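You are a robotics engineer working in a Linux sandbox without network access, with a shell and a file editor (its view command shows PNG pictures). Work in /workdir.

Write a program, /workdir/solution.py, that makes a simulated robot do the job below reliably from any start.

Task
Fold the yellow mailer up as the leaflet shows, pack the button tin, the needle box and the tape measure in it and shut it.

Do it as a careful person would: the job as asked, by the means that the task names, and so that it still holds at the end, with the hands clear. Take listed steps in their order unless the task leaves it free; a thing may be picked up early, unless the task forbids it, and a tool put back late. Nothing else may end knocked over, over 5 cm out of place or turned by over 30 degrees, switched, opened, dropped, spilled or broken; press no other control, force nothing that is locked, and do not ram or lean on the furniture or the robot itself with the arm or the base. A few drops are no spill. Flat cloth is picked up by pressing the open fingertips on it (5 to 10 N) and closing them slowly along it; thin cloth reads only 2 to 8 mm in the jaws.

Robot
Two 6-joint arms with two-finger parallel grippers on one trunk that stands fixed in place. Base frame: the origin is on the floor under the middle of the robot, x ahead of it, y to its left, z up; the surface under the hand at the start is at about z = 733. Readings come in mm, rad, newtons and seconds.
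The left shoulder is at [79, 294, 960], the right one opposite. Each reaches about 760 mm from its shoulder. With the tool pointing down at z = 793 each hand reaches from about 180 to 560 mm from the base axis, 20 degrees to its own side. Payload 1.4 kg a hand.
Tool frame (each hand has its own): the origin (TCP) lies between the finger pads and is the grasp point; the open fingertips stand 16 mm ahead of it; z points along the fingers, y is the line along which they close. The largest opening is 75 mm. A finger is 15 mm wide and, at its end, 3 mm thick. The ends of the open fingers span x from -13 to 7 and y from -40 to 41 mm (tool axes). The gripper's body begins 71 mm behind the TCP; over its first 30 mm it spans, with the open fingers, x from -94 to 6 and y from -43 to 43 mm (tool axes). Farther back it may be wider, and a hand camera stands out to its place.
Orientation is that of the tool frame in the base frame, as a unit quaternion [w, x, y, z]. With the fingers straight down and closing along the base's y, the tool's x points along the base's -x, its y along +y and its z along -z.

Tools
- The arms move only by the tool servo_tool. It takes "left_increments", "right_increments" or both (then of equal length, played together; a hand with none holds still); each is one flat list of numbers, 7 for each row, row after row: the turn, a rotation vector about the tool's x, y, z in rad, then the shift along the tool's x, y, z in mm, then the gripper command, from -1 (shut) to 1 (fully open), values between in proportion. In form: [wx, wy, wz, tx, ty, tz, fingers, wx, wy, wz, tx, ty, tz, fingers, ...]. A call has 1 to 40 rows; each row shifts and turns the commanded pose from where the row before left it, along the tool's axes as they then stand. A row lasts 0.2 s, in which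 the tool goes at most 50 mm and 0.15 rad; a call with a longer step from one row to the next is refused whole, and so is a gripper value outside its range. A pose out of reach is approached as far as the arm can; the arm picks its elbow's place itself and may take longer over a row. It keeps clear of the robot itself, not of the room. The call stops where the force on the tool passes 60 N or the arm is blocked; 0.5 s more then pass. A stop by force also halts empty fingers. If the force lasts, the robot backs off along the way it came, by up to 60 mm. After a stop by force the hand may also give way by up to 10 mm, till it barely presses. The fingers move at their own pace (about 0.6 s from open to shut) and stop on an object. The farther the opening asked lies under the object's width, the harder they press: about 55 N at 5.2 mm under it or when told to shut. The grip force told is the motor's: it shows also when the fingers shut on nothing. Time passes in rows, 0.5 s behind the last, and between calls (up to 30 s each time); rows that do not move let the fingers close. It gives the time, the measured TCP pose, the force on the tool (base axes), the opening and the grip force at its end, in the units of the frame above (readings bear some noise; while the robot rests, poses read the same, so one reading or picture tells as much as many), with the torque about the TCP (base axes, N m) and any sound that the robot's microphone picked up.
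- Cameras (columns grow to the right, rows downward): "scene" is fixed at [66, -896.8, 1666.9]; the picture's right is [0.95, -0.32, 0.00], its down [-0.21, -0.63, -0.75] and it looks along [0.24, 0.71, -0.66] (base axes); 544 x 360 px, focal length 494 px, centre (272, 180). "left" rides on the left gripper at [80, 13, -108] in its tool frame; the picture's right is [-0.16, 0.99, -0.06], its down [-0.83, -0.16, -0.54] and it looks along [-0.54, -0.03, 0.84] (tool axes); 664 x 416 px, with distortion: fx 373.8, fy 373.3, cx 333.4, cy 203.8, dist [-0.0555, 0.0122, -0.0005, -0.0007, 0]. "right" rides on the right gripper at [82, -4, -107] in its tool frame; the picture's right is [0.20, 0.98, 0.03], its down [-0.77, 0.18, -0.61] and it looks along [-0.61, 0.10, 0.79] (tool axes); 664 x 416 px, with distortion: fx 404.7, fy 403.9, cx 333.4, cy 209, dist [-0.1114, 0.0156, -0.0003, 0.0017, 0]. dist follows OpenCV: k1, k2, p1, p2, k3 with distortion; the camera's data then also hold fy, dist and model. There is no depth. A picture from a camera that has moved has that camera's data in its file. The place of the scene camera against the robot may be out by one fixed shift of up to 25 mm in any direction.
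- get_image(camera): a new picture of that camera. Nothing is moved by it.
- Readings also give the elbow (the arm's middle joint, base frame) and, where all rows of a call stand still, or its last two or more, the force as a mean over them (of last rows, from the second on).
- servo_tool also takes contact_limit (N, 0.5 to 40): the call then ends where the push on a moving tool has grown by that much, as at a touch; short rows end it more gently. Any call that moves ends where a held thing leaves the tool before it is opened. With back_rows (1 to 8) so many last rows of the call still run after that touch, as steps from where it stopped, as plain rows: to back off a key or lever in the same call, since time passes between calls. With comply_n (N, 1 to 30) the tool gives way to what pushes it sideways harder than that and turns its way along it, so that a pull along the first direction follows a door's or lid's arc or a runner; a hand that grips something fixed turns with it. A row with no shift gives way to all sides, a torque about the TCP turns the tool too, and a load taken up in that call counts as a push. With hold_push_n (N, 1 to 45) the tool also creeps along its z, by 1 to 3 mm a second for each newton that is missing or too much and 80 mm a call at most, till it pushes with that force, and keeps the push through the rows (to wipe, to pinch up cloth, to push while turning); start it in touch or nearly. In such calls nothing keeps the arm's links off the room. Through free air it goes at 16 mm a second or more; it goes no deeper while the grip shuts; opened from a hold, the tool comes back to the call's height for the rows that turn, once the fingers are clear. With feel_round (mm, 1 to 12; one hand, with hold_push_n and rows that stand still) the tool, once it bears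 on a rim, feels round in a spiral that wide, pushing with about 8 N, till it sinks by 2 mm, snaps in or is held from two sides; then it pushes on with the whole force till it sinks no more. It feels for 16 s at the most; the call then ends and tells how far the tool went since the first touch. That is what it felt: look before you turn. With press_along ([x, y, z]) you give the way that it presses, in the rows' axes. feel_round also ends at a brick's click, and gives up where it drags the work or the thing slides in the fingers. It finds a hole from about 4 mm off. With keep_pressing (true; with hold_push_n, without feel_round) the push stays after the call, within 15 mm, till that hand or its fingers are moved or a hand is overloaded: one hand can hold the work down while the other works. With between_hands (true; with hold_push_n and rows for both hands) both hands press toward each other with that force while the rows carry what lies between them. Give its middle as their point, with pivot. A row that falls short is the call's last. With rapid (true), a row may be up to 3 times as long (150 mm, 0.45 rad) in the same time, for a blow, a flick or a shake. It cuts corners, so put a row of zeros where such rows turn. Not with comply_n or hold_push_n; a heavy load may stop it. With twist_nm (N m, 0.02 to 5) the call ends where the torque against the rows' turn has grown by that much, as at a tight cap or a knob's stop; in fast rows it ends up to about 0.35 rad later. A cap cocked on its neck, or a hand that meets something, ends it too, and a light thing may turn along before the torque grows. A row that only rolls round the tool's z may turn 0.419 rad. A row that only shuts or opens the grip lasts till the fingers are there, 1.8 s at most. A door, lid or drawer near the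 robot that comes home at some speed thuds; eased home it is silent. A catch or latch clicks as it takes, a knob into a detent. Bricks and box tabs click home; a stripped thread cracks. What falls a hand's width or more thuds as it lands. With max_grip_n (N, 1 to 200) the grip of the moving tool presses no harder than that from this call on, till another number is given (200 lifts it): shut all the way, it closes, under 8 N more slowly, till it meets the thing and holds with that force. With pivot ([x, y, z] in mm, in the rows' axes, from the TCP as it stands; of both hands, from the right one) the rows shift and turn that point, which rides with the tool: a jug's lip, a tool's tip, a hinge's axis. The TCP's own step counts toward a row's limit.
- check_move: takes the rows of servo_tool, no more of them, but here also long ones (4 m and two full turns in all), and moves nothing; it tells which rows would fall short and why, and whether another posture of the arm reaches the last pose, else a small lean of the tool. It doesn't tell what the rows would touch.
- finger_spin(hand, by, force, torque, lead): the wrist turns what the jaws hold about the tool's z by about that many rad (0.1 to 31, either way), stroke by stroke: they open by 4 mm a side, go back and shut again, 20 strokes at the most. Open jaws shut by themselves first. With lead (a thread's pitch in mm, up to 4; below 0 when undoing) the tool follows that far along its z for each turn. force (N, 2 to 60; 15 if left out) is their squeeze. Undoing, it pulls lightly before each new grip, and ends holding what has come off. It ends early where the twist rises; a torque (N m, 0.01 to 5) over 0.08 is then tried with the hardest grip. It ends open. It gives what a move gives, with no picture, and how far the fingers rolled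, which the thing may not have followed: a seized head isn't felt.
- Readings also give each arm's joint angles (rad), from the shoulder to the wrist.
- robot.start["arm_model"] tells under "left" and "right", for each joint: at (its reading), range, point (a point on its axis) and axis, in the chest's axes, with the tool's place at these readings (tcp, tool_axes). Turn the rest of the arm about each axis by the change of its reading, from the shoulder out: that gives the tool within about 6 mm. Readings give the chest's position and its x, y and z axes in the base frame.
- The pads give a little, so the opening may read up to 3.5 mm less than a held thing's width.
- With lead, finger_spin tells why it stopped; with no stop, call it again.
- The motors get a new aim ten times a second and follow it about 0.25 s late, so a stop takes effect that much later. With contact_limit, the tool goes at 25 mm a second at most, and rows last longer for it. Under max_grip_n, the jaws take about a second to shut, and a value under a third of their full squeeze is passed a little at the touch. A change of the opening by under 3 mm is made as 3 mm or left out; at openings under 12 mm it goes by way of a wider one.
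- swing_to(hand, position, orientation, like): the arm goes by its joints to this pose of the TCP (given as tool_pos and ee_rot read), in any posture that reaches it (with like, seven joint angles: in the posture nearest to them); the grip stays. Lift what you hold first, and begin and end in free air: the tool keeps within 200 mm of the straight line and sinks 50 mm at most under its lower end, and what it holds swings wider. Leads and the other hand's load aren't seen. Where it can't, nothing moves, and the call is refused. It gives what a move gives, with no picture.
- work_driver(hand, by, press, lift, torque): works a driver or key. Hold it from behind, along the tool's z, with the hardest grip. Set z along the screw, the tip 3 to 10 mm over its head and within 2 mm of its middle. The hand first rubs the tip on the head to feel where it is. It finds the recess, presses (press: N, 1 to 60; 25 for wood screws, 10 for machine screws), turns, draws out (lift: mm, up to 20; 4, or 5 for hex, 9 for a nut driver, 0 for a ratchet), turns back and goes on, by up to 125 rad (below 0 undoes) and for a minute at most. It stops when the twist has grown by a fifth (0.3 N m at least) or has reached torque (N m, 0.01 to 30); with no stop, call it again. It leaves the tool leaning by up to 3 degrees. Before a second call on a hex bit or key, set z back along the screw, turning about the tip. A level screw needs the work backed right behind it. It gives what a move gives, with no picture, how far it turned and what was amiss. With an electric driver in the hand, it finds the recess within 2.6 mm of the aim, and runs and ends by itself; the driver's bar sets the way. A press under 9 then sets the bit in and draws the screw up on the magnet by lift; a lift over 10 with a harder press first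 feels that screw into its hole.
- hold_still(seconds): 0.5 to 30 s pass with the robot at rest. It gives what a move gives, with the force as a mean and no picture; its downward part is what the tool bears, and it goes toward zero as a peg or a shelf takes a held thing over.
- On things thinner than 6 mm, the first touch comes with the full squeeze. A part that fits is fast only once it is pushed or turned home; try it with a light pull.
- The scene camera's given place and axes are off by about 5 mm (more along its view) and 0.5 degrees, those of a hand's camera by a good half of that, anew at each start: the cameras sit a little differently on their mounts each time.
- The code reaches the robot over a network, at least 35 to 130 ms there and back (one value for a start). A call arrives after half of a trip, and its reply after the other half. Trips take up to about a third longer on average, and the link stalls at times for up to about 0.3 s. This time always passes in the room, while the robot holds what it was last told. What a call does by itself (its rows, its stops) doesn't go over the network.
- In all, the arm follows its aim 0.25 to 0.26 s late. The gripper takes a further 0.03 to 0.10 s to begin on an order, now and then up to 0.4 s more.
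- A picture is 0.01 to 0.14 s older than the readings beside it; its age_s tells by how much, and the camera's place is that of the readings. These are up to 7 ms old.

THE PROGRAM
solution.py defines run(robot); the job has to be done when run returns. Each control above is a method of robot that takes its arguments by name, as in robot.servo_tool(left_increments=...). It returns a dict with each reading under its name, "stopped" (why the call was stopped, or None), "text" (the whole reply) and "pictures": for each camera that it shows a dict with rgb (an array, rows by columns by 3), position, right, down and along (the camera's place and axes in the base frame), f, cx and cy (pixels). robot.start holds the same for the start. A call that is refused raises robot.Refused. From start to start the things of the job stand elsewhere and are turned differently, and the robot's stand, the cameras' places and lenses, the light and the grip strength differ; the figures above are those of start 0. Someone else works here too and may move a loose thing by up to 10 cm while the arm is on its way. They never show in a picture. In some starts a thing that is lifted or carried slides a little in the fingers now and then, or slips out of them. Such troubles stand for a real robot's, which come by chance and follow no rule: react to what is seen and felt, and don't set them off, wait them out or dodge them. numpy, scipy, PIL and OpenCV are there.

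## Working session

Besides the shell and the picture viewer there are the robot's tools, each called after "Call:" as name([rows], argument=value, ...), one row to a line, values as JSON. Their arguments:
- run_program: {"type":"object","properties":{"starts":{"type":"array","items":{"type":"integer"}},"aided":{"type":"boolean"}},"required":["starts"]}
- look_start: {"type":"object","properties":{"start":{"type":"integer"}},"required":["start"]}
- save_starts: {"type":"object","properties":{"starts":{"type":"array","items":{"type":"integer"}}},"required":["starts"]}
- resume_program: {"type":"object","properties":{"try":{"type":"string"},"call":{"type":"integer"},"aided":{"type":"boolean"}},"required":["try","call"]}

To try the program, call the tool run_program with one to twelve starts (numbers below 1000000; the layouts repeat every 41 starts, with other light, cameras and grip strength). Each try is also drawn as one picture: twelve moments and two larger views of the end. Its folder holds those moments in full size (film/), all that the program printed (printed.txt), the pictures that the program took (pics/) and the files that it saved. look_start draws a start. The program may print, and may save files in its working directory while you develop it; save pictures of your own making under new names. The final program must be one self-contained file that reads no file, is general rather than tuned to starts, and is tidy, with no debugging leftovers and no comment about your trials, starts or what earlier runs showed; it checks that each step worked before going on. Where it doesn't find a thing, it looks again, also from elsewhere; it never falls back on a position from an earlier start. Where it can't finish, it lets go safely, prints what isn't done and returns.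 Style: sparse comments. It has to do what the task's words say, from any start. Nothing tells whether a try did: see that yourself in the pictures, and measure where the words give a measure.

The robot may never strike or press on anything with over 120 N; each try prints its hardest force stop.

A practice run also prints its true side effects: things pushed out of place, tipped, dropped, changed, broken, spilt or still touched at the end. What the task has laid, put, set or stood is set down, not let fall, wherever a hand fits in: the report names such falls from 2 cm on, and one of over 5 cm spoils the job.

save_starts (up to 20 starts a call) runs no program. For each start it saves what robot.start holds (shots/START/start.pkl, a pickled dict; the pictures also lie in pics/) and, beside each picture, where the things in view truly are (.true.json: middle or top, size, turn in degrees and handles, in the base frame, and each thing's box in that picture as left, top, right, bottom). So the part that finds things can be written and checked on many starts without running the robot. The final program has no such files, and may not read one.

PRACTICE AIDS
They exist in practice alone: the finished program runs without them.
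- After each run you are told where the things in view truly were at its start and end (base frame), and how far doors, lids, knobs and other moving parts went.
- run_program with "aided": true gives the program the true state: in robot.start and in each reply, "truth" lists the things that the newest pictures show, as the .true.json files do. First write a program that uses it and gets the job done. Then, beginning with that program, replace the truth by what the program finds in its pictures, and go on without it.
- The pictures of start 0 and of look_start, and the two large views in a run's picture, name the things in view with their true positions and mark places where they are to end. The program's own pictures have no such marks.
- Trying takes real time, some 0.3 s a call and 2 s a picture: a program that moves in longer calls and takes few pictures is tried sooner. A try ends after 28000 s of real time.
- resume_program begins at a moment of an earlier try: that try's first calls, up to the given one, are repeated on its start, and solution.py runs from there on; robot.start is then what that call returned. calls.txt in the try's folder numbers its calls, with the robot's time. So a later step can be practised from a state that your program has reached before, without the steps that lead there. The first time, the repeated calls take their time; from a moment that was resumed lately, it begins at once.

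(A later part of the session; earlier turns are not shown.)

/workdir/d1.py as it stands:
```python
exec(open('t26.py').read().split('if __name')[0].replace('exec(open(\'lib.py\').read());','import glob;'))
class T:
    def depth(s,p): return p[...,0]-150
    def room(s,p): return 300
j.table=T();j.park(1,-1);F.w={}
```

```bash
cd /workdir && cat src/lid.py src/job.py src/dev2.py 2>/dev/null || cat dev2.py
```

```text
def spot(panel, p, lid=0, tuck=0, wing=0):
    R, t = fold({'back': 90, 'lid': lid, 'tuck': tuck, 'right wing': wing})[panel]
    return R @ p + t, R


class Lid(Pack):
    """Folds the lid's wings and tuck in, and shuts it. The tuck's spring against the front wall keeps it shut."""

    def tuck_grip(self, s, tilt, lid, tuck, push=(0, 0, 0), gap=0, out=0):
        p, _ = spot('tuck', vec(58 + 0.77 * out, 248 + 0.64 * out, 0), lid, tuck)
        return self.pose(s, p, rx(lid + tuck) @ stance(0, 180, tilt), gap, push=rx(lid) @ push)

    def take_tuck(self, s, tilt):
        self.go({s: [self.tuck_grip(s, tilt, self.box['lid'], self.box['tuck'], gap=40, out=out) for out in (70, 0)]})
        if not 0.8 < self.grip(s) < 7:
            raise Trouble('the tuck is not in the fingers')
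        self.box['lid'] = 0
        self.go({s: self.tuck_grip(s, tilt, 0, self.box['tuck'], (0, 0, -7))}, 50)

    def fold_wing(self, s):
        def pinch(a, gap=0, out=0):
            p, _ = spot('right wing', vec(113 + out, 192 + 0.8 * out, 0), wing=a)
            return self.pose(s, p, (-a, 180 - a, 52), gap)

        def astride(x, gap, force=0, z=122):
            return self.pose(s, (x, 65, z), (0, 180, 55), gap, (0, 1, 0), (-force, 0, 0))

        def braced(force):
            return self.aim(-s).moved(push=self.way(s, force, 0, -7))

        wing, squeeze = HAND[s] + ' wing', 27
        self.find_mailer({wing: (0, 120), 'lid': (-15, 30)})
        self.take_tuck(-s, 53)
        for _ in range(4):
            start = self.box[wing]
            if start < 50:
                self.go({s: [pinch(start, 40, 55), pinch(start, 40)]})
                if 0.8 < self.grip(s) < 7:
                    self.go({s: [pinch(a) for a in np.linspace(start, 115, 8)]})
                    self.rig.wait(3)
                    self.go({s: [pinch(a) for a in (100, 85, 70)]})
                    start = 65
                self.let_go(s)
            if start >= 50:
                self.go({s: [astride(150, 40, z=166), astride(118, 39)]})
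                self.go({s: [astride(104, 38, 1), astride(92, 37, 3), astride(55, 35, 3), astride(45, squeeze, 1)],
                         -s: [braced(force) for force in (1, 3, 3, 1)]}, 40)
                self.rig.wait(5)
                self.go({s: [astride(48, 48), astride(55, 70), astride(120, 70), astride(150, 70, z=166)],
                         -s: braced(0)}, 70)
            self.park(s)
            self.look([s], {wing: (0, 120)})
            if self.box[wing] > 81:
                return self.let_go(-s)
            if self.box[wing] > 68:
                squeeze = max(14, squeeze - (88 - self.box[wing]))
        raise Trouble('the %s does not stay in' % wing)

    def crease_tuck(self, s):
        """The hand cannot turn far enough by itself, so the mailer rocks back a little for the rest."""
        def twisted(a, force):
            lean = rx(-max(0, 0.55 * (a - 58)))
            return self.swung(self.tuck_grip(s, 32, 0, a), (0, 60, 0), lean, lean @ (0, force, -7))

        for _ in range(4):
            self.find_mailer({'lid': (-2, 30), 'tuck': (0, 90)})
            if self.box['tuck'] > 48:
                return
            self.take_tuck(s, 32)
            self.go({s: [twisted(a, 1.4 + a / 150) for a in np.linspace(self.box['tuck'] + 15, 98, 7)]}, 50)
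            self.rig.wait(8)
            self.go({s: [twisted(80, 1.3), twisted(57, 0)]}, 40)
            self.let_go(s)
            self.box['tuck'] = 55
        raise Trouble('the tuck does not stay folded')

    def on_tuck(self, s, lid, tuck, off=0):
        p, R = spot('tuck', vec(4, 266, -1.5), lid, tuck)
        S = stance(-10, np.interp(lid + tuck, (90, 150), (160, 120)), 45)
        return self.pose(s, p - R[:, 2] * (off + abs(R[:, 2] @ S) @ (6, 2.5, 0)), S)

    def flaps(self):
        self.look(HAND, {'lid': (-2, 96), 'tuck': (35, 130)})
        return vec(self.box['lid'], self.box['tuck'])

    def drive(self, s, lid, tuck, slack):
        """Steers lid and tuck to these angles by a fingertip on the tuck."""
        goal = aim = vec(lid, tuck)
        for _ in range(3):
            start = vec(self.box['lid'], self.box['tuck'])
            steps = np.linspace(start, aim, 2 + int(np.linalg.norm((aim - start) / (2.5, 5))))
            self.rig.follow(HAND[s], [self.on_tuck(s, *angles) for angles in steps[1:]])
            self.box.update(lid=lid, tuck=tuck)
            miss = goal - self.flaps()
            if (abs(miss) < slack).all():
                return
            if (abs(miss) > (10, 25)).any():
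                break
            aim = aim + 0.8 * miss
        raise Trouble('the tuck does not follow the fingertip')

    def tuck_in(self, s):
        """One hand steers the tuck behind the front wall; this one, by the lid's hinge, keeps the mailer in place."""
        def heel(lid, off=0, push=(0, 0, 0), r=16):
            return self.pose(s, spot('lid', vec(6, 114 + r, -5 - off), lid)[0], (-40, 180, 47), push=push)

        lid, tuck = self.box['lid'], self.box['tuck']
        above = self.on_tuck(-s, lid, tuck, 25)
        self.go({-s: [*self.rig.detour(HAND[-s], above.moved(self.way(-s, 130, 0, 15))), above]})
        self.go({-s: self.on_tuck(-s, lid, tuck, 4)}, 60)
        self.rig.settle(HAND[-s])
        self.drive(-s, lid + 8, max(72, tuck + 12), (7, 14))
        self.drive(-s, max(50, lid + 8), 85, (6, 9))
        lid = self.box['lid']
        self.go({s: [heel(lid, 30).moved(self.way(s, 140, 0, 30)), heel(lid, 30), heel(lid, 6)]})
        self.rig.settle(HAND[s])
        self.go({s: heel(lid, 0, (0, -3.5, -4.5))}, 30)
        self.drive(-s, min(lid + 4, 60), 112, (4, 6))
        self.drive(-s, 73, 112, (3.5, 12))
        self.go({s: heel(76, 0, (0, -3, -12), 30)}, 30, rest=2)
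        self.go({-s: [self.at(-s).moved(gap=0), self.at(-s).moved(-30 * self.at(-s).R[:, 2], 0)]}, 30)

    def press_lid(self, s):
        def top(y, z, force=0):
            return self.pose(s, (20, y, z), (-10, 150, 36), push=(0, 0, -force))

        self.go({s: [top(-85, 115), top(-42, 115)]})
        self.go({s: [top(-42, 80, 2), top(-42, 62, 4), top(-42, 60, 12)]}, 40, rest=3)
        self.go({-s: [self.aim(-s).moved(), self.aim(-s).moved(self.way(-s, 100, 0, 60))]})
        self.go({s: [top(-42, 62), top(-42, 110)]}, 60)

    def shut(self, s):
        flaps = {'lid': (-10, 96), 'tuck': (0, 110)}
        self.find_mailer(flaps)
        self.tuck_in(s)
        self.press_lid(-s)
        self.box.update(lid=90, tuck=90)
        self.find_mailer(flaps)


class Job(Lid):
    def steps(self):
        return [(self.survey,), (self.square_up,), (self.study,), (self.crease_back_ear, 1), (self.crease_back_ear, -1),
                (self.raise_back, -1), (self.start_front, -1), (self.raise_front, 1), (self.sweep_front_ear, 1),
                (self.sweep_front_ear, -1), (self.fold_side, 1), (self.fold_side, -1),
                *((self.pack, name) for name in LAYOUT), (self.fold_wing, 1), (self.fold_wing, -1), (self.crease_tuck, 1),
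                (self.shut, 1)]


import pickle,os,sys,io,traceback,time
np.set_printoptions(precision=1,suppress=True,linewidth=200)
NAME={k:'yellow mailer '+{'front':'front wall','back':'back wall','tuck':'tuck flap'}.get(k,k.replace('outer','outer wall').replace('inner','inner wall').replace('top','wall top').replace('wing','lid wing')) for k in CREASES}
SHORT=lambda k:''.join({'left':'L','right':'R','front':'f','back':'b','ear':'E','outer':'o','inner':'i','top':'t','wing':'W'}.get(w,w) for w in k.split())
I=lambda v:'('+','.join('%d'%round(x) for x in v)+')'
LOG=open('log.txt','w',1)
def log(*a): print(*a,file=LOG)
class Spy:
    def __init__(s,robot): s.r=robot;s.n=0;s.start=robot.start;s.Refused=robot.Refused;s.T={};s.told={};s.off=None;s.t=0
    def __getattr__(s,k):
        def f(**kw):
            s.n+=1;r=getattr(s.r,k)(**kw);s.t=r.get('t',s.t)
            if k=='get_image': s.T.update({t['name']:t for t in r.get('truth') or []})
            else:
                notes=[l for l in r['text'].split('\n') if l and not l.startswith(('left_','right_','left joints','right joints','chest','t:','truth'))]
                if notes: log('  !',s.n,str(notes)[:250])
            return r
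        return f
def dump(o,f):
    class P(pickle.Pickler):
        def persistent_id(s,x): return 'robot' if isinstance(x,Spy) else x.__name__ if isinstance(x,type) and globals().get(x.__name__) is x else None
    with open(f,'wb') as h: P(h).dump(o)
def undump(f,spy):
    class U(pickle.Unpickler):
        def persistent_load(s,x): return spy if x=='robot' else globals()[x]
    return U(open(f,'rb')).load()
def tell(j,tag,est=()):
    spy=j.rig.robot;T=spy.T;m=T.get('yellow mailer');o=[]
    for k in CREASES:
        a=T.get(NAME[k],{}).get('now')
        if k in est: o.append('%s=%s~%.0f'%(SHORT(k),'' if a is None else '%.0f'%a,j.box[k]));spy.told[k]=a or 0
        elif a is not None and abs(a-spy.told.get(k,0))>1.9: o.append('%s=%.0f'%(SHORT(k),a));spy.told[k]=a
    b=vec(*(j.box[k] for k in PLACE));o.append('box'+I(b))
    if m:
        e=b-(*m['centre'][:2],m['yaw']);e[2]=wrap(e[2])
        if tag in('survey','study'): spy.off=e
        o.append('err'+I(e-(0 if spy.off is None else spy.off))+(' tilt%d'%m['tilt'] if m['tilt'] else ''))
    for s,h in HAND.items():
        e=(j.at(s).p-j.aim(s).p)@rz(j.box['yaw'])
        if np.linalg.norm(e)>3.5 or j.aim(s).push.any(): o.append('%s e%s P%s g%.0f'%(h[0],I(e),I(j.aim(s).push@rz(j.box['yaw'])),j.at(s).gap))
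    log('%4d %4ds %s:'%(spy.n,spy.t,tag),*o)
def peek(j,tag,*cams):
    if j.rig.robot.T:
        for c in cams or('scene',): j.rig.robot.get_image(camera=c)
        tell(j,tag)
look0,go0,sighted0,bear0=Bench.look,Bench.go,Setup.sighted,Rig.bear
def look(j,sides,ranges={},**k):
    tag=sys._getframe(1).f_code.co_name;before=dict(j.box);views0=j.views;got=[]
    j.views=lambda *s:got.extend(views0(*s)) or got[-len(s):]
    try: fit=look0(j,sides,ranges,**k);tag+=' %d %.2f'%(fit.met,fit.share);return fit
    except Trouble: tag+=' FAILED';raise
    finally:
        del j.views;tell(j,tag,ranges)
        dump(dict(before=before,after=dict(j.box),ranges=ranges,T=j.rig.robot.T,off=j.rig.robot.off,tints=j.sight.tints,views=[dict(hand=v.hand,p=v.p,R=v.R,f=v.f,c=v.c,dist=v.dist,free=np.packbits(v.free>0)) for v in got]),'look%04d.pkl'%j.rig.robot.n)
def go(j,*a,**k):
    f=sys._getframe(1);go0(j,*a,**k)
    if f.f_code.co_name in TRACE: peek(j,'  %s+%d'%(f.f_code.co_name,f.f_lineno-f.f_code.co_firstlineno),*CAMS)
def sighted(j,thing,*a):
    r=sighted0(j,thing,*a);t=j.rig.robot.T.get(thing.name);log('%4d  '%j.rig.robot.n,thing.name,I(thing.p),'seen',r and I([*r.p,r.yaw]),t and 'true'+I([*(t['centre']+j.rig.robot.off*(1,1,0)),t['yaw'],t['tilt']]))
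    v=a[0][0];im=v.rgb[:,:,::-1].copy();U=lambda X:np.round(v.project(np.array(X))[0]).astype('i4');o=(r or thing).outline();P=j.rig.at(v.hand)
    for z in(0,thing.height): cv2.polylines(im,[U(o+z*UP)],True,(0,255,0) if r else (0,0,255))
    for y in(-.5,.5): cv2.polylines(im,[U([P.p+P.R@(x,y*P.gap,z) for x,z in((6,-30),(6,0),(-6,0),(-31,-30))])],False,(0,255,255))
    cv2.imwrite('s%04d.png'%j.rig.robot.n,im);return r
def bear(g,*a,**k):
    r=bear0(g,*a,**k);log('      bear %.1f'%r);return r
Bench.look,Bench.go,Setup.sighted,Rig.bear=look,go,sighted,bear
play0=Rig.go
def rgo(g,ways,*a,**k):
    play0(g,ways,*a,**k)
    if sys._getframe(1).f_code.co_name in TRACE:
        h=list(ways)[0];log('      ',g.robot.n,'e',I((g.at(h).p-g.aim[h].p)@rz(-90)),'P',g.aim[h].push@rz(-90))
Rig.go=rgo
print0=print
def print(*a,**k): print0(*a,**k) if 'file' in k else print0('  >>',*a,file=LOG)
def run(robot):
    spy=Spy(robot);start=os.getcwd().split('start')[-1].split('_')[0];done=0;t0=time.time()
    key=lambda r:np.r_[r['left_tool_pos'],r['right_tool_pos'],r['t']]
    if robot.start['t']>0:
        f=min(('/workdir/ck2/'+k for k in os.listdir('/workdir/ck2') if k.split('_')[0]==start),key=lambda k:abs(np.array(k[:-4].split('_')[1:],float)-key(robot.start)).sum())
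        j,done,d=undump(f,spy);spy.__dict__.update(d);log('resumed',f,key(robot.start))
    else: j=Job(spy)
    try:
        for i,(step,*args) in enumerate(j.steps()):
            if i<done: continue
            name=step.__name__;j.perform(step,*args) if hasattr(j,'perform') else step(*args)
            j.rig.wait(.5);tell(j,name);log('CK',i,name,*args,'call',spy.n);os.makedirs('/workdir/ck2',exist_ok=True)
            dump((j,i+1,{k:spy.__dict__[k] for k in('n','T','told','off')}),'/workdir/ck2/%s_%s.pkl'%(start,'_'.join('%.1f'%x for x in key(j.rig.last))))
            if i==STOP: break
    except Exception: log(traceback.format_exc()[-700:]);peek(j,'end','left','right','scene')
    log('real %ds'%(time.time()-t0))
```

```bash
cd /workdir && cat src/rig.py src/bench.py src/box.py src/pack.py
```

```text
TIP = vec(0, 0, 16)


class Trouble(Exception):
    pass


class Pose:
    """Where a hand's fingertips (midway between them) are, its axes, its opening and the force it exerts."""

    def __init__(self, p, R, gap=0.0, push=(0, 0, 0)):
        self.p, self.R, self.gap, self.push = np.array(p, float), R, float(gap), np.array(push, float)

    def moved(self, d=(0, 0, 0), gap=None, push=(0, 0, 0)):
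        return Pose(self.p + d, self.R, self.gap if gap is None else gap, push)

    def toward(self, other, t):
        return Pose(self.p + t * (other.p - self.p), self.R @ turn(t * turn_of(self.R.T @ other.R)),
                    self.gap + t * (other.gap - self.gap), self.push + t * (other.push - self.push))


def stance(camera, toward=0.0, tilt=0.0):
    """Tool axes: upright with the camera at this bearing, then tilted to point toward a bearing."""
    return rz(toward) @ ry(-tilt) @ rz(camera + 180 - toward) @ DOWN


class Rig:
    """Moves both hands through true poses."""

    def __init__(self, robot):
        self.robot, self.last = robot, robot.start
        self.arm = {h: Arm(h) for h in HANDS}
        self.sent, self.aim, self.q, self.lead = {h: self.read(h) for h in HANDS}, {}, {}, {}
        self.clicks, self.laden = 0, False
        for h in HANDS:
            self.adopt(h, self.last[h + '_opening'])

    def read(self, h):
        return np.array(self.last[h + '_tool_pos']), from_quat(self.last[h + '_ee_rot'])

    def angles(self, h):
        """The joint angles, with the flex under load that the motors don't see."""
        q = solve_arm(h, *self.read(h))[0]
        return q - FLEX * (solve_arm(h, *self.sent[h])[0] - self.lead[h] - q)

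    def at(self, h):
        p, R = self.arm[h].true(self.angles(h))
        return Pose(p + R @ TIP, R, self.last[h + '_opening'])

    def force(self, h):
        return np.array(self.last[h + '_force'])

    def adopt(self, h, gap):
        self.lead[h] = np.zeros(6)
        self.q[h], self.aim[h] = self.angles(h), self.at(h).moved(gap=gap)

    def rebase(self, h):
        p, R = self.arm[h].true(self.q[h])
        self.aim[h] = Pose(p + R @ TIP, R, self.aim[h].gap)

    def joints(self, h, pose):
        return self.arm[h].joints(pose.p - pose.R @ TIP, pose.R)

    def reaches(self, h, *poses):
        """Whether the arm takes these poses with room to spare, clear of the robot's chest."""
        for pose in poses:
            q, room = self.joints(h, pose)
            if room < 0.1:
                return False
            solids = self.arm[h].solids(q, pose.gap)
            corners = np.concatenate(solids[:2] + solids[3:4] + solids[-2:])
            if ((corners[:, 0] < 166) & (corners[:, 2] < 915)).any():
                return False
        return True

    def command(self, h, pose):
        q, room = self.joints(h, pose)
        if room < 0.005:
            raise Trouble('the %s hand cannot reach %s' % (h, pose.p.round()))
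        # The command leads each joint by its friction.
        lead = self.lead[h]
        self.lead[h] = np.clip(lead + 3 * (q - self.q[h]), np.minimum(lead, -DRAG), np.maximum(lead, DRAG))
        self.lead[h] += (np.clip(self.lead[h], -DRAG, DRAG) - self.lead[h]) * np.minimum(1, 10 * abs(q - self.q[h]))
        P, A, p, R = chain(h, q)
        wind = np.cross(A, p + R @ TIP - P) @ pose.push / STIFFNESS
        self.aim[h], self.q[h] = pose, q
        return Pose(*chain(h, q + self.lead[h] + wind)[2:], pose.gap)

    def row(self, h, pose):
        p0, R0 = self.sent[h]
        self.sent[h] = pose.p, pose.R
        return [*turn_of(R0.T @ pose.R), *(R0.T @ (pose.p - p0)), np.clip(pose.gap / 37.5 - 1, -1, 1)]

    def paced(self, orders):
        """The same orders, with steps put in where they lie more than a row apart."""
        steps = {h: [Pose(*self.sent[h])] for h in orders}
        for poses in zip(*orders.values()):
            legs = {h: (steps[h][-1], pose) for h, pose in zip(orders, poses)}
            n = int(max(max(np.linalg.norm(b.p - a.p) / 48, np.linalg.norm(turn_of(a.R.T @ b.R)) / 0.145)
                        for a, b in legs.values())) + 1
            for h, (a, b) in legs.items():
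                steps[h] += [a.toward(b, (k + 1) / n).moved(gap=b.gap) for k in range(n)]
        return {h: poses[1:] for h, poses in steps.items()}

    def send(self, orders, options):
        """Plays the first of these orders; gives those that are left."""
        orders, sent, done = self.paced(orders), dict(self.sent), 40
        rows = {h + '_increments': [float(x) for pose in poses[:done] for x in self.row(h, pose)]
                for h, poses in orders.items()}
        try:
            self.hear(self.robot.servo_tool(**rows, **options))
        except self.robot.Refused as why:
            self.sent = sent
            raise Trouble(str(why))
        stopped = self.last['stopped']
        if stopped or 'short' in self.last['text']:
            self.sent = {h: self.read(h) for h in HANDS}
            if self.laden or 'left the tool' not in str(stopped):
                raise Trouble('a move was cut short: %s' % stopped)
            # A stop also takes the push off the hand that holds the work.
            done = int(stopped.split('row')[1].split()[0])
            count = max(map(len, orders.values()))
            orders = {h: orders.get(h, [Pose(*sent[h], self.aim[h].gap)] * count) for h in HANDS}
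            orders = {h: poses + poses[-1:] for h, poses in orders.items()}
        return {h: poses[done:] for h, poses in orders.items()}

    def play(self, paths, **options):
        gaps = {h: self.aim[h].gap for h in HANDS}
        try:
            orders = {h: [self.command(h, pose) for pose in path] for h, path in paths.items()}
            while all(orders.values()):
                orders = self.send(orders, options)
        except Trouble:
            for h in HANDS:
                self.adopt(h, gaps[h] and self.last[h + '_opening'])
            raise

    def hear(self, reply):
        self.last = reply
        self.clicks += reply['text'].count('click')

    def wait(self, seconds):
        self.hear(self.robot.hold_still(seconds=seconds))

    def go(self, ways, speed=120.0, rest=0, **options):
        """Takes each named hand through its poses, in step with the other."""
        ways = {h: [w] if isinstance(w, Pose) else list(w) for h, w in ways.items()}
        paths = {h: [self.aim[h]] for h in ways}
        for i in range(max(map(len, ways.values()))):
            legs = {h: (paths[h][-1], w[min(i, len(w) - 1)]) for h, w in ways.items()}
            n = max(max(np.linalg.norm(b.p - a.p) / (0.2 * speed), np.linalg.norm(turn_of(a.R.T @ b.R)) / 0.125,
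                        abs(b.gap - a.gap) / 25, np.linalg.norm(b.push - a.push) / 4, 1) for a, b in legs.values())
            n = int(np.ceil(n - 1e-6))
            for h, (a, b) in legs.items():
                paths[h] += [a.toward(b, (k + 1) / n) for k in range(n)]
        self.play({h: p[1:] + p[-1:] * rest for h, p in paths.items()}, **options)

    def detour(self, h, goal):
        """Poses on the way along which the joints turn evenly to a goal."""
        end = self.joints(h, goal)[0]
        tools = map(self.arm[h].true, np.linspace(self.q[h], end, 2 + int(5 * abs(end - self.q[h]).max()))[1:-1])
        return [Pose(p + R @ TIP, R, goal.gap) for p, R in tools] + [goal]

    def settle(self, *hands, within=0.8):
        """Trims the commands of hands in free air till they stand where they should."""
        for _ in range(4):
            off = [h for h in hands if np.linalg.norm(self.at(h).p - self.aim[h].p) > within]
            if not off:
                return
            for h in off:
                self.lead[h] = np.clip(self.lead[h] + self.q[h] - self.angles(h), -3 * DRAG, 3 * DRAG)
            self.play({h: [self.aim[h]] for h in off})

    def give(self, h, pose):
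        """The matrix that tells how far (mm) the fingertips yield to a force."""
        P, A, p, R = chain(h, self.joints(h, pose)[0])
        levers = np.cross(A, p + R @ TIP - P)
        return levers.T / STIFFNESS @ levers

    def bear(self, h, steps, force=0.0, most=12.0, speed=70.0):
        """Follows (pose, way) steps against a resistance, pushing along each way as hard as it takes."""
        for i, (pose, way) in enumerate(steps + steps[-1:] * 4):
            self.go({h: pose.moved(push=pose.push + force * way)}, speed)
            lag = (pose.p - self.at(h).p) @ way
            if i >= len(steps) - 1 and (abs(lag) < 1.2 or force >= most):
                break
            force = np.clip(force + lag / (way @ self.give(h, pose) @ way), 0, most)
        return force

    def follow(self, h, poses, most=9.0):
        """Keeps the fingertips to these poses, whichever way a light load pushes them."""
        push = self.aim[h].push
        for i, pose in enumerate(poses + poses[-1:] * 4):
            self.go({h: pose.moved(push=push)}, 40)
            lag = pose.p - self.at(h).p
            if i >= len(poses) - 1 and np.linalg.norm(lag) < 1.5:
                break
            push = push + np.linalg.solve(self.give(h, pose) + 0.5 * np.eye(3), lag)
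            push *= most / max(most, np.linalg.norm(push))


HAND = {1: 'right', -1: 'left'}
WORK = 405
OVERVIEW = [((140, -90, 170), (-90, 0, 0), 75), ((260, -40, 300), (-160, 40, 20), 0), ((410, -60, 290), (-180, 130, 20), 0),
            ((420, -190, 290), (-50, 20, 20), 0), ((350, -110, 300), (10, 60, 30), 0), ((230, -20, 300), (0, 100, 10), 75)]
STUDY = [((120, -50, 120), (0, 100, 38), 75), ((110, -40, 190), (-20, 130, 35), 0), ((120, 40, 200), (-10, 180, 35), 75),
         ((80, 40, 120), (0, 175, 25), 0), ((140, 20, 110), (-45, 0, 0), 75), ((200, 0, 110), (-60, 160, 30), 0),
         ((70, 60, 100), (-90, 180, 35), 75), ((150, 60, 100), (-90, 180, 10), 0), ((115, -40, 110), (-90, 90, 27), 75),
         ((130, 20, 170), (-110, 75, 30), 0), ((110, -60, 120), (-135, 0, 0), 75), ((130, -20, 130), (-90, 90, 15), 0)]


def wrap(deg):
    return (deg + 180) % 360 - 180


def cs(deg):
    return np.cos(np.radians(deg)), np.sin(np.radians(deg))


def homeward(s, p):
    """The bearing from a place to this side's shoulder."""
    return np.degrees(np.arctan2(-300 * s - p[1], 60 - p[0]))


class Bench:
    """The mailer and the hands about it. A side is 1 for the right hand and -1 for the left. Poses are given for
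    the right hand, in the mailer's frame (x to its right, y toward its lid), and mirrored for the left."""

    def __init__(self, robot):
        self.rig = Rig(robot)
        self.sight = Sight(self.rig)
        self.box = dict(x=WORK, y=0, z=730, yaw=-90, **dict.fromkeys(CREASES, 0.0))
        self.table, self.things = None, {}

    def way(self, s, *v):
        return rz(self.box['yaw']) @ (vec(s, 1, 1) * v)

    def pose(self, s, p, axes, gap=0, pad=(0, 0, 0), push=(0, 0, 0)):
        """With pad, p is the place of the fingertip that lies on that side."""
        R = stance(*axes) if isinstance(axes, tuple) else axes
        R = rz(self.box['yaw']) @ (vec(s, 1, 1)[:, None] * R * vec(1, s, 1))
        shift = R[:, 1] * np.sign(R[:, 1] @ self.way(s, *pad)) * gap / 2
        return Pose(origin(self.box) + self.way(s, *p) - shift, R, gap, self.way(s, *push))

    def fixed(self, s, p, axes, gap):
        """A pose about the middle of the work place, wherever the mailer lies."""
        pose, R = self.pose(s, p, axes, gap), rz(-90 - self.box['yaw'])
        return Pose(vec(WORK, 0, self.box['z']) + R @ (pose.p - origin(self.box)), R @ pose.R, gap)

    def swung(self, pose, pivot, R, push=(0, 0, 0)):
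        M = rz(self.box['yaw'])
        pivot, R = origin(self.box) + M @ pivot, M @ R @ M.T
        return Pose(pivot + R @ (pose.p - pivot), R @ pose.R, pose.gap, M @ push)

    def aim(self, s):
        return self.rig.aim[HAND[s]]

    def at(self, s):
        return self.rig.at(HAND[s])

    def go(self, ways, speed=120.0, rest=0, **options):
        self.rig.go({HAND[s]: way for s, way in ways.items()}, speed, rest, **options)

    def grip(self, s, gap=0, force=200):
        self.rig.play({HAND[s]: [self.aim(s).moved(gap=gap)] * (8 if force < 50 else 4)}, max_grip_n=force)
        return self.at(s).gap

    def lift(self, s, z=100):
        aim = self.aim(s)
        if aim.push.any() or aim.p[2] < self.box['z'] + z - 1:
            tops = [aim.moved(rz(homeward(s, aim.p)) @ vec(back, 0, max(0, self.box['z'] + z - aim.p[2])))
                    for back in range(0, 70, 10)]
            self.go({s: [aim.moved(), next((top for top in tops if self.rig.reaches(HAND[s], top)), tops[0])]})

    def let_go(self, s, gap=30):
        self.go({s: self.at(s).moved(gap=self.aim(s).gap)}, rest=2)
        free = self.aim(s).moved(gap=max(gap, self.aim(s).gap))
        self.go({s: [free, free, free.moved(-50 * free.R[:, 2])]}, max_grip_n=200)

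    def park(self, *sides):
        for s in sides:
            self.lift(s)
        self.go({s: self.rig.detour(HAND[s], self.fixed(s, (170, -72, 150), (-90, 180, 15), 75)) for s in sides}, 180)

    def withdraw(self, s):
        self.lift(s)
        self.go({s: self.rig.detour(HAND[s], self.fixed(s, (370, -90, 150), (-90, 0, 0), 75))}, 180)

    def views(self, *sides):
        self.rig.wait(0.5)
        return [self.sight.view(HAND[s]) for s in sides]

    def tour(self, stops):
        views = []
        for s in HAND:
            self.lift(s)
        for stop in stops:
            self.go({s: self.rig.detour(HAND[s], self.fixed(s, *stop)) for s in HAND}, 200)
            views += self.views(*HAND)
        return views

    def match(self, views, state, ranges, slack):
        loose = {k: 1.0 if state[k] == 0 else 3.0 for k in CREASES}
        place = dict(x=slack, y=slack, yaw=slack / 2)
        state = search(views, state, ranges)
        rough = refine(views, state, {**place, **dict.fromkeys(ranges, 6.0)}, radii=(14, 10, 7, 5)).state
        return refine(views, search(views, rough, ranges), {**place, **loose, **dict.fromkeys(ranges, 6.0)},
                      radii=(7, 5, 3, 2.5))

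    def look(self, sides, ranges={}):
        """Updates the mailer's place, and the named creases within their ranges, from these hands' cameras."""
        views = self.views(*sides)
        fit = self.match(views, self.box, ranges, 4.0)
        if fit.share < 0.7:
            def moved(d):
                return {**fit.state, **{k: self.box[k] + x for k, x in zip(PLACE, d * (1, 1, 0.6))}}
            shift = climb(lambda d: likeness(views, moved(d), 0), np.zeros(3), (16, 6, 2))
            fit = max(fit, self.match(views, moved(shift), ranges, 6.0), key=lambda f: f.met * f.share)
        if fit.share < 0.45 or fit.met < 25:
            raise Trouble('the mailer is not as expected')
        self.box.update({k: fit.state[k] for k in (*PLACE, *ranges)})
        return fit

    def find_mailer(self, ranges={}):
        self.park(*HAND)
        try:
            self.look(HAND, ranges)
        except Trouble:
            views = self.tour(OVERVIEW)
            self.box.update(find_blank(views, self.box)[1])
            self.box.update({k: v for k, v in self.match(views, self.box, ranges, 10).state.items() if k in PLACE})
            self.park(*HAND)
            self.look(HAND, ranges)


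def pattern():
    """The mailer's panels: parent, direction away from the crease, the crease's distance, outline."""
    def whole(*half):
        return [*half, *[(-x, y) for x, y in half[::-1]]]

    panels = {
        'base': (None, (0, 0), 0, whole((98.3, -59), (98.3, 59))),
        'front': ('base', (0, -1), 59, whole((4, -103.8), (8.5, -107.5), (10.5, -113.5), (95, -113.5), (95, -59))),
        'back': ('base', (0, 1), 59, whole((95, 59), (95, 114))),
        'lid': ('back', (0, 1), 114, whole((87, 114), (87, 228.7))),
        'tuck': ('lid', (0, 1), 228.7, whole((82, 228.7), (82, 257), (79.3, 267), (72, 274.3), (62, 277)))}
    ear = [(95, 62.3), (145.7, 62.3), (149, 66), (149, 95.7), (123.7, 109.7), (95, 111.7)]
    side = {
        'outer': ('base', 98.3, [(98.3, -60), (153.3, -60), (153.3, 60), (98.3, 60)]),
        'top': ('outer', 153.3, [(153.3, -56), (160.1, -56), (160.1, 56), (153.3, 56)]),
        'inner': ('top', 160.1, [(160.1, -55.7), (211.7, -53), (211.7, 53), (160.1, 55.7)]),
        'back ear': ('back', 95, ear),
        'front ear': ('front', 95, [(x, -y) for x, y in ear[::-1]]),
        'wing': ('lid', 87, [(87, 116.7), (95, 118), (105, 124.3), (116.7, 138.3), (132, 165), (132, 205.7),
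                             (87, 221.4)])}
    for hand, s in (('right', 1), ('left', -1)):
        for name, (parent, crease, outline) in side.items():
            panels[hand + ' ' + name] = (parent if parent in panels else hand + ' ' + parent, (s, 0), crease,
                                         [(s * x, y) for x, y in outline[::s]])
    return {k: (parent, vec(*u, 0), crease, np.c_[outline, np.zeros(len(outline))])
            for k, (parent, u, crease, outline) in panels.items()}


PANELS = pattern()
CREASES = [k for k in PANELS if k != 'base']
UP = vec(0, 0, 1)


def fold(angles):
    """For each panel the axes and shift that take its flat points into the mailer's frame."""
    out = {'base': (np.eye(3), vec(0, 0, 1.5))}
    for k in CREASES:
        parent, u, crease, _ = PANELS[k]
        R, t = out[parent]
        H = turn(np.radians(angles.get(k, 0.0)) * vec(u[1], -u[0], 0))
        out[k] = R @ H, t + crease * R @ (u - H @ u)
    return out


# Where each thing is set down in the tray, and how far it is then slid toward the middle.
LAYOUT = {'button tin': (50, 19, 0), 'needle box': (-8, 2, 0), 'tape measure': (-57, 19, 10)}


class Pack(Sides):
    end = 1

    def stowing(self, thing):
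        """How to take a thing so that the hand fits into the tray with it."""
        x, y, slide = LAYOUT[thing.name]
        for s, _, tilt, pose in self.grasps(thing, (20, 30, 10) if thing.round else (30, 38, 20), (0, 12, -12)):
            if thing.name == next(iter(LAYOUT)):
                self.end = s
            # The hand leans away from the upright lid, which would catch the wrist.
            axes, z = (rx(18) @ stance(0, 180, 20), 17) if thing.round else (stance(-90, 90, max(tilt, 30)), 9)
            k = s * self.end
            way = [self.pose(s, p, axes) for p in ((230, -15, 48), (165, -15, 48), (140, -12, 90), (k * x, y - 18, 90),
                                                   (k * x, y - 7, 45), (k * x, y, z), (k * (x + slide), y, z))]
            if self.rig.reaches(HAND[s], *way):
                return s, pose, way

    def peek(self, s):
        self.lift(s)
        self.go({s: self.pose(s, (45, -18, 100), (0, 180, 5), 75)})
        return self.views(s)

    def pack(self, name):
        self.find_mailer()
        choice = self.pick(name, self.stowing)
        if not choice:
            self.put_aside(name, swept(self.box, self.box))
            choice = self.pick(name, self.stowing)
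        s, _, way = choice
        self.deliver(s, name, way[:-2], way[-2:])
        self.grip(s, self.at(s).gap + 7)
        self.go({s: [pose.moved(gap=self.aim(s).gap) for pose in way[4:2:-1]]}, 70)
        self.peek(s)
```

```bash
cd /workdir && cat src/setup.py src/table.py; cat d5.py; cat lg.sh
```

```text
MIDDLE = vec(0, 62, 0)
# Inside corners of the blank's outline: where a fingertip is set down, and where it is then aimed.
NOTCHES = {'front': ((170, -76, 0), (149, -60, 0)), 'back': ((170, 76, 0), (149, 60, 0)),
           'wing': ((132, 127, 0), (99, 116, 0)), 'tuck': ((104, 240, 0), (84, 222, 0))}
PAIRS = [('back', 'front'), ('front', 'back'), ('tuck', 'front'), ('front', 'tuck'), ('wing', 'front'), ('front', 'wing'),
         ('wing', 'wing')]


def placed_at(box, middle, yaw):
    x, y, _ = middle - rz(yaw) @ MIDDLE
    return {**box, 'x': x, 'y': y, 'yaw': yaw}


def partway(a, b, t):
    ends = [origin(box) + rz(box['yaw']) @ MIDDLE for box in (a, b)]
    return placed_at(a, ends[0] + t * (ends[1] - ends[0]), a['yaw'] + t * wrap(b['yaw'] - a['yaw']))


def swept(a, b):
    return np.concatenate([carry(frames(partway(a, b, t)), OWNER[::2], EDGE[::2]) for t in np.linspace(0, 1, 30)])


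def hover(pose):
    """Where a hand's camera sees well what it would take at this pose."""
    return pose.moved(70 * UP + 65 * unit(pose.R[:, 0] * (1, 1, 0)))


class Setup(Bench):
    """Finds everything, clears the work place and slides the mailer about."""

    def survey(self):
        for _ in range(3):
            views = self.tour(OVERVIEW + STUDY[::2])
            score, blank = find_blank(views[:2 * len(OVERVIEW)], self.box)
            blank = score > 0.5 and self.sight.study(views, blank)
            if blank:
                self.box = blank
                found = find_things([self.sight.placed(view) for view in views], blank['z'])
                self.things = {name: thing for name, (score, thing) in found.items() if score > 0.45}
                self.table = Table(views, blank, self.things.values())
                if len(self.things) == len(THINGS):
                    return
        raise Trouble('not found: ' + (', '.join(set(THINGS) - set(self.things)) if self.table else 'the mailer'))

    def study(self):
        for _ in range(2):
            blank = self.sight.study(self.tour(STUDY[::-1]), self.box)
            if blank:
                self.box = blank
                return
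            self.find_mailer()
        raise Trouble('the pictures of the blank disagree')

    def berth(self, x):
        """The mailer squared up before the robot, as far ahead up to x as there is room for it."""
        for x in np.arange(x, 300, -5.0):
            goal = {**self.box, 'x': x, 'y': 0.0, 'yaw': -90.0}
            edges = carry(frames(goal), OWNER, EDGE)
            if self.table.room(edges[edges[:, 2] < goal['z'] + 80]) > 24:
                break
        return goal

    def route(self, goal):
        """Places by which the mailer gets to a goal without touching anything fixed."""
        for x in np.arange(goal['x'] + 62, 330, -5.0):
            if self.table.room(vec(x, 0, 0)) > 265:
                break
        stops = [self.box, *(placed_at(goal, vec(x, 0, 0), box['yaw']) for box in (self.box, goal)), goal]
        return stops[next((k for k in (3, 2) if self.passable(stops[k])), 1):]

    def passable(self, goal):
        return self.table.room(swept(self.box, goal)) >= min(18, self.table.room(swept(self.box, self.box)) - 4)

    def track(self, s, points, swings=(0, 60, -70)):
        """Poses that slide the shut fingertips along the table through these points, as far as the arm can."""
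        path = []
        for p, step in zip(points, np.diff(points, axis=0, prepend=points[:1])):
            way, home = step / max(np.linalg.norm(step), 1e-3), homeward(s, p)
            poses = (Pose(p + tilt / 10 * UP, stance(home + s * swings[0], home + 180, tilt), 0, 2.2 * (way - UP))
                     for tilt in range(0, 57, 7))
            pose = next((pose for pose in poses if self.rig.reaches(HAND[s], pose, pose.moved(40 * UP))), None)
            # Friction wedges a fingertip against the table where it is pushed ahead of its arm.
            if not pose or self.table.depth(p) < 8 or UP @ self.rig.give(HAND[s], pose) @ (UP - 1.45 * way) < 0:
                return max(path, self.track(s, points, swings[1:]) if swings[1:] else [], key=len)
            path.append(pose)
        return path

    def push(self, paths):
        self.go({s: [*self.rig.detour(HAND[s], path[0].moved(40 * UP)), path[0].moved(9 * UP)]
                 for s, path in paths.items()})
        self.go({s: path[0].moved(push=-3 * UP) for s, path in paths.items()}, 30, rest=1)
        paths = {s: [pose.moved((self.at(s).p - path[0].p) * UP, push=pose.push) for pose in path]
                 for s, path in paths.items()}
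        self.go(paths, 60, rest=1)
        self.go({s: path[-1].moved(push=0.3 * path[-1].push) for s, path in paths.items()}, rest=1)
        self.go({s: [self.at(s).moved(gap=0), self.at(s).moved(40 * UP, 0)] for s in paths})

    def steer(self, goal):
        """Takes the flat blank toward a goal between two fingertips in opposite notches, as far as they can."""
        stages, best = [self.box] + [partway(self.box, goal, t) for t in np.linspace(0, 1, 13)], [(), ()]
        for pair in PAIRS:
            for k in (1, -1):
                points = {s: np.array([origin(box) + rz(box['yaw']) @ (vec(k * s, 1, 1) * NOTCHES[notch][i > 0])
                                       for i, box in enumerate(stages)]) for s, notch in zip(HAND, pair)}
                apart = np.cumprod((points[-1] - points[1])[:, 1] > 185).sum()
                if apart > len(best):
                    best = max(best, list(zip(*(self.track(s, points[s][:apart]) for s in HAND))), key=len)
        if len(best) > 3:
            self.push(dict(zip(HAND, zip(*best))))
            self.box = stages[len(best) - 1]
        return len(best) > 3

    def shove(self):
        """Pushes the flat blank toward the work place with one hand, from a notch through its middle."""
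        M, options = rz(self.box['yaw']), []
        wanted = vec(WORK + 30, 0, self.box['z']) - origin(self.box) - M @ MIDDLE
        for entry, notch in [*NOTCHES.values(), ((0, -130, 0), (0, -108, 0))]:
            for m in (vec(1, 1, 1), vec(-1, 1, 1)):
                way = M @ unit(vec(0, 55, 0) - m * notch)
                shift, points = way * min(80, way @ wanted), [origin(self.box) + M @ (m * p) for p in (entry, notch)]
                for s in HAND if way @ unit(wanted) > 0.3 else ():
                    path = self.track(s, points + [points[1] + shift])
                    goal = {**self.box, 'x': self.box['x'] + shift[0], 'y': self.box['y'] + shift[1]}
                    if len(path) == 3 and s * points[0][1] < 150 and self.passable(goal):
                        options.append((shift @ wanted - s * points[0][1], s, path, goal))
        if not options:
            raise Trouble('the mailer is out of reach')
        _, s, path, goal = max(options, key=lambda option: option[0])
        self.withdraw(-s)
        self.push({s: path})
        self.box = goal

    def square_up(self):
        for n in range(12):
            goal = self.berth(WORK)
            stops = self.route(goal)
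            self.clear(np.concatenate([swept(a, b) for a, b in zip([self.box] + stops, stops)]))
            self.find_mailer()
            if np.linalg.norm(origin(goal) - origin(self.box)) < 9 + n and abs(wrap(self.box['yaw'] + 90)) < 3 + n / 2:
                self.box['yaw'] = wrap(self.box['yaw'] + 90) - 90
                return
            if not self.steer(self.route(goal)[0]):
                self.shove()
        raise Trouble('the mailer will not slide into place')

    def advance(self, x):
        """Pushes the mailer ahead or back by the edges of its side walls, which still lie flat."""
        for _ in range(3):
            goal = self.berth(x)
            if abs(goal['x'] - self.box['x']) < 10:
                return
            k = np.sign(goal['x'] - self.box['x'])
            self.push({s: self.track(s, [origin(box) + rz(box['yaw']) @ vec(185 * s, -k * y, 0)
                                         for box, y in ((self.box, 75), (goal, 57))]) for s in HAND})
            self.box.update(x=goal['x'], yaw=-90.0)
            self.find_mailer()

    def in_the_way(self, p, sweep):
        return (abs(p[1]) < 365 - 0.8 * max(0, p[0] - 520)
                or np.linalg.norm(sweep[:, :2] - p[:2], axis=1).min() < 65)

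    def clear(self, sweep):
        for _ in range(8):
            names = [name for name, thing in self.things.items() if self.in_the_way(thing.p, sweep)]
            if not names:
                return
            self.put_aside(max(names, key=lambda name: abs(self.things[name].p[1])), sweep)
        raise Trouble('the work place cannot be cleared')

    def grasp_at(self, thing, bearing, tilt, lean=0):
        gap = min(75, 2 * thing.half[1] + 26)
        R = rz(bearing) @ rx(lean) @ stance(0, 180, tilt)
        return Pose(thing.p + (6 + gap / 2 * abs(R[2, 1])) * UP, R, gap)

    def grasps(self, thing, tilts, leans=(0, 12, -12, 22, -22)):
        """The ways to take a thing, best first: side, the camera's bearing, tilt and pose."""
        others = np.concatenate([t.outline() for t in self.things.values() if t.name != thing.name]
                                + [[t.p] for t in self.things.values() if t.name != thing.name])
        options = []
        for s in HAND:
            home = homeward(s, thing.p)
            for bearing in home + np.arange(-105, 106, 15) if thing.round else (thing.yaw, thing.yaw + 180):
                for rank, tilt in enumerate(tilts):
                    for lean in leans:
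                        pose = self.grasp_at(thing, bearing, tilt, lean)
                        near = abs((others - thing.p) @ rz(bearing))[:, :2] - (24, pose.gap / 2 + 12)
                        cost = (abs(wrap(bearing - home)) / 90 + rank + abs(lean) / 3 + s * thing.p[1] / 30
                                + max(0, 8 - near.max(1).min()))
                        options.append((cost, s, bearing, tilt, pose))
        return (option[1:] for option in sorted(options, key=lambda o: o[0])
                if self.rig.reaches(HAND[option[1]], option[4], hover(option[4])))

    def sighted(self, thing, views, z=None):
        masks = [~tones(view, self.box['z']).bare & (view.card == 0) for view in views]
        if z is None:
            near = (np.linalg.norm((GRID - thing.p)[..., :2], axis=2) < 130) & (self.table.distance > 10)
            score, seen = find_things(views, self.box['z'], near)[thing.name]
            guess = seen if score > 0.45 else thing
        else:
            guess = Thing(thing.name, vec(*thing.p[:2], z), thing.yaw)
        seen, share = fit_thing(views, masks, guess)
        return seen if share > 0.85 else None

    def seek(self, name):
        for stops in (OVERVIEW, OVERVIEW[::-1]):
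            score, self.things[name] = find_things(self.tour(stops), self.box['z'], self.table.distance > 10)[name]
            if score > 0.45:
                return self.park(*HAND)
        raise Trouble('the %s is not to be found' % name)

    def pick(self, name, plan):
        """Takes a thing in the way that plan chooses for it as it is last seen; gives that choice."""
        for _ in range(6):
            thing = self.things[name]
            choice = plan(thing)
            if not choice:
                return None
            s, pose = choice[:2]
            self.withdraw(-s)
            self.lift(s)
            self.go({s: self.rig.detour(HAND[s], hover(pose))}, 180)
            seen = self.sighted(thing, self.views(s))
            if not seen:
                self.seek(name)
                continue
            self.things[name], twist = seen, 0 if seen.round else wrap(2 * (seen.yaw - thing.yaw)) / 2
            if np.linalg.norm(seen.p - thing.p) > 10 or abs(twist) > 8:
                continue
            pose = Pose(pose.p + seen.p - thing.p, rz(twist) @ pose.R, pose.gap)
            self.go({s: [pose.moved(36 * UP), pose.moved(6 * UP)]}, 70)
            self.go({s: pose.moved(-4 * UP, push=-5 * UP)}, 30, rest=2)
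            # The touch tells the table's height here, and with it a close picture places the thing exactly.
            rise = self.at(s).p[2] + 4 - pose.p[2]
            close = rise < 13 and self.sighted(seen, self.views(s), seen.p[2] + rise)
            if close and np.linalg.norm((close.p - seen.p)[:2]) < 18:
                self.go({s: pose.moved(close.p - seen.p)}, 40, rest=1)
                self.rig.settle(HAND[s], within=1.5)
                if abs(self.grip(s, force=14) / (2 * seen.half[1]) - 0.97) < 0.2:
                    return choice
            self.grip(s, pose.gap)
            self.lift(s)
        raise Trouble('the %s cannot be picked up' % name)

    def deliver(self, s, name, way, landing):
        """Carries a thing low over the table, then along a way, and sets it down; tells whether it stayed held."""
        width, self.rig.laden = self.at(s).gap, True
        try:
            self.go({s: self.aim(s).moved(36 * UP)}, 70)
            level = [pose.moved((way[0].p - pose.p) * UP) for pose in self.rig.detour(HAND[s], way[0])]
            self.go({s: level + way[1:]}, 100)
            self.rig.settle(HAND[s], within=1.5)
            self.go({s: [pose.moved(push=-2 * UP) for pose in landing]}, 30, rest=1)
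            return self.at(s).gap > 0.7 * width
        except Trouble as why:
            print('%s: %s' % (name, why))
            return False
        finally:
            self.rig.laden, self.things[name].p = False, vec(*self.at(s).p[:2], self.box['z'])

    def put_aside(self, name, sweep):
        """Sets a thing down beside the work place, turned so that it is easy to take again."""
        spots = [vec(x, y * s, self.box['z']) for x in range(260, 560, 20) for y in range(385, 560, 20) for s in HAND]
        spots = [p for p in spots if self.table.depth(p) > 70 and self.table.room(p) > 90
                 and np.linalg.norm(sweep[:, :2] - p[:2], axis=1).min() > 80
                 and all(np.linalg.norm(t.p - p) > 100 for t in self.things.values() if t.name != name)]

        def plan(thing):
            for s, _, tilt, pose in self.grasps(thing, (20, 30, 10, 40, 0, -10)):
                for p in sorted(spots, key=lambda p: np.linalg.norm(p - thing.p) + 2 * abs(p[0] - 400))[:60]:
                    down = self.grasp_at(Thing(name, p), homeward(s, p), tilt).moved(gap=0)
                    if self.rig.reaches(HAND[s], down):
                        return s, pose, down, Thing(name, p, homeward(s, p))

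        choice = self.pick(name, plan)
        if not choice:
            raise Trouble('the %s is out of reach' % name)
        s, pose, down, self.things[name] = choice
        self.deliver(s, name, [down.moved(36 * UP), down.moved(8 * UP)], [down])
        self.grip(s, pose.gap)
        self.go({s: [self.aim(s).moved(36 * UP), hover(self.aim(s))]})
        seen = self.sighted(self.things[name], self.views(s))
        if seen:
            self.things[name] = seen
        else:
            self.seek(name)


THINGS = {'needle box': (40, 17, 20), 'button tin': (26, 26, 23.5), 'tape measure': (25, 25, 19.5)}
Tones = namedtuple('Tones', 'bare red white green')


class Thing:
    def __init__(self, name, p, yaw=0.0):
        self.name, self.p, self.yaw, self.scale = name, p, yaw, 1.0
        self.half, self.height = vec(*THINGS[name][:2], 0), THINGS[name][2]
        self.round = self.half[0] == self.half[1]

    def outline(self, margin=0.0):
        corners = [rz(a)[0] for a in range(0, 360, 20)] if self.round else [(1, 1, 0), (-1, 1, 0), (-1, -1, 0), (1, -1, 0)]
        return (np.array(corners) * (self.scale * self.half + margin)) @ rz(self.yaw).T + self.p


def tones(view, z):
    """Sorts the pixels by how their colour differs from the table's."""
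    uv, seen = view.project(GRID[80:155:2, ::2] + z * UP)
    col, row = uv[seen].astype(int).T
    level = np.log(cv2.GaussianBlur(view.smooth, (0, 0), 1) + 12)
    table = level[row, col][(view.free[row, col] > 0) & (view.card[row, col] == 0)]
    r, g, b = cv2.split(level - np.median(table if len(table) > 30 else level[view.votes.repeat(2, 0).repeat(2, 1) < 0], 0))
    warm, light = r - g, (r + g + b) / 3
    white = (light > 0.3) & (g - b < 0.42) & (warm < 0.5) & (r - b > 0.15)
    return Tones((r - b < 0.17) & (abs(g - b) < 0.17) & (abs(light + 0.15) < 0.65), warm > 0.5 + 0.4 * np.maximum(g - b, 0),
                 white, (g - b > 0.22) & (warm < 0.08))


def blur(layer, kernel):
    return cv2.filter2D(layer, -1, (kernel / kernel.sum()).astype('f4'), borderType=cv2.BORDER_CONSTANT)


def stamp(thing, margin):
    corners = np.round(((thing.outline(margin) - thing.p)[:, 1::-1] / 4 + 16) * 16).astype('i4')
    return cv2.fillPoly(np.zeros((33, 33)), [corners], 1, shift=4)


def plan_view(views, layers, z):
    """Lays layers of several pictures out on the grid; near pictures count most."""
    weights = [from_above(v, v.free, z) * (300 / np.linalg.norm(GRID + z * UP - v.p, axis=2)) ** 6 for v in views]
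    return [sum(from_above(v, layer, z) * w for v, layer, w in zip(views, same, weights)) / (sum(weights) + 1e-4)
            for same in zip(*layers)]


def find_things(views, z, where=True):
    """For each thing, how well the likeliest of the given cells fits it, and the thing there."""
    _, red, white, green = plan_view(views, [tones(v, z) for v in views], z + 20)
    near = where & (np.hypot(GRID[..., 0] - 60, abs(GRID[..., 1]) - 300) < 740)
    found = {}
    for name in THINGS:
        for yaw in range(0, 180, 12 if name == 'needle box' else 180):
            thing = Thing(name, np.zeros(3), yaw)
            body, ring = stamp(thing, -3), stamp(thing, 16) - stamp(thing, 7)
            if name == 'button tin':
                score = np.minimum(blur(red + white, body), 2 * blur(red, body)) - 1.5 * blur(red, ring)
            elif name == 'tape measure':
                score = (np.minimum(blur(red + white - 2 * green, body), 1.4 * blur(white, body)) - 1.5 * blur(white, ring)
                         + np.minimum(blur(red, stamp(thing, -15)) - 0.25, 0))
            else:
                score = (1.2 * blur(white + green - 2 * red, body) - blur(white + green / 2, ring)
                         + 5 * (np.minimum(blur(green, stamp(thing, 3)), 0.08) + np.minimum(blur(white, body), 0.1) - 0.18))
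            cell = np.unravel_index(np.where(near, score, -9).argmax(), score.shape)
            if name not in found or score[cell] > found[name][0]:
                found[name] = score[cell], Thing(name, GRID[cell] + z * UP, yaw)
    return found


def fit_thing(views, masks, thing):
    """Lays the thing's outline on what the masks mark; gives it, and the share of it that is marked."""
    def shaped(d):
        other = copy.copy(thing)
        other.p, other.yaw = thing.p + (*d[:2], 0), thing.yaw + 2 * d[2]
        other.scale = np.clip(1 + d[3] / 60, 0.88, 1.12)
        return other

    def marks(d):
        foot, out = shaped(d).outline(), []
        for view, mask in zip(views, masks):
            uv, seen = view.project(np.r_[foot, foot + thing.height * UP])
            if seen.any():
                hull = cv2.convexHull(np.round(uv * 16).astype('i4'))
                inside = cv2.fillPoly(np.zeros(mask.shape, 'u1'), [hull], 1, shift=4) > 0
                out.append(mask[inside & (view.free > 0)])
        return np.concatenate(out + [[0]])

    best = climb(lambda d: (marks(d) - 0.6).sum(), np.zeros(4), (5, 2, 0.7))
    return shaped(best), marks(best).mean()


class Table:
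    """The front edge of the table, and how far each place lies from what stands on it besides the job's things."""

    def __init__(self, views, blank, things):
        layers = [(tones(v, blank['z']).bare, v.card, v.free) for v in views]
        bare, card, seen = plan_view(views, layers, blank['z'])
        own = cv2.dilate(footprint(blank), np.ones((7, 7)))
        for thing in things:
            own |= np.linalg.norm((GRID - thing.p)[..., :2], axis=2) < thing.half[0] + 25
        votes = np.where(own, 0.02, 2 * bare - seen - 0.05)[:110, 75:275]
        x, y = GRID[:110, 75:275, 0], GRID[:110, 75:275, 1]
        self.front, self.skew = max(((a, b) for a in range(120, 400, 4) for b in np.arange(-0.3, 0.3, 0.015)),
                                    key=lambda line: votes[x > line[0] + line[1] * y].sum())
        taken = (bare < 0.4 * seen) & (own == 0) & (self.depth(GRID) > 60)
        taken = cv2.morphologyEx(taken.astype('u1'), cv2.MORPH_OPEN, np.ones((5, 5)))
        self.distance = 4 * cv2.distanceTransform(1 - taken, cv2.DIST_L2, 5)

    def depth(self, p):
        return p[..., 0] - self.front - self.skew * p[..., 1]

    def room(self, points):
        cells = np.clip(np.round((points - GRID[0, 0])[..., :2] / 4).astype(int), 0, np.array(GRID.shape[:2]) - 1)
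        return self.distance[cells[..., 0], cells[..., 1]].min()
exec(open('d1.py').read());j.table.front=float(sys.argv[1])-110
j.box.update({'front':90,'back':90,**{h+k:90 for h in('left','right') for k in(' outer',' top',' inner',' back ear',' front ear')}})
j.rig.wait=lambda t:t==5 and step.__name__=='fold_wing' and j.box.update({HAND[args[0]]+' wing':88})
j.look=lambda *a,**k:0;g0=j.grip;j.grip=lambda *a,**k:g0(*a,**k)+3
go0=j.rig.go
def go(*a,**k):
    go0(*a,**k);f=sys._getframe(2)
    if F.w: F.tell('%s+%d'%(f.f_code.co_name,f.f_lineno-f.f_code.co_firstlineno))
j.rig.go=go
for step,*args in j.steps()[15:]:
    print('\n<%s>'%step.__name__,end=' ');step(*args)
# lg.sh [start glob] [grep pattern] : logs of the newest run
n=$(ls runs | tail -1 | cut -c1-3); for d in runs/${n}_start${1:-*}; do echo "== $d"; grep -E "${2:-.}" $d/log.txt | cut -c1-230; done
```

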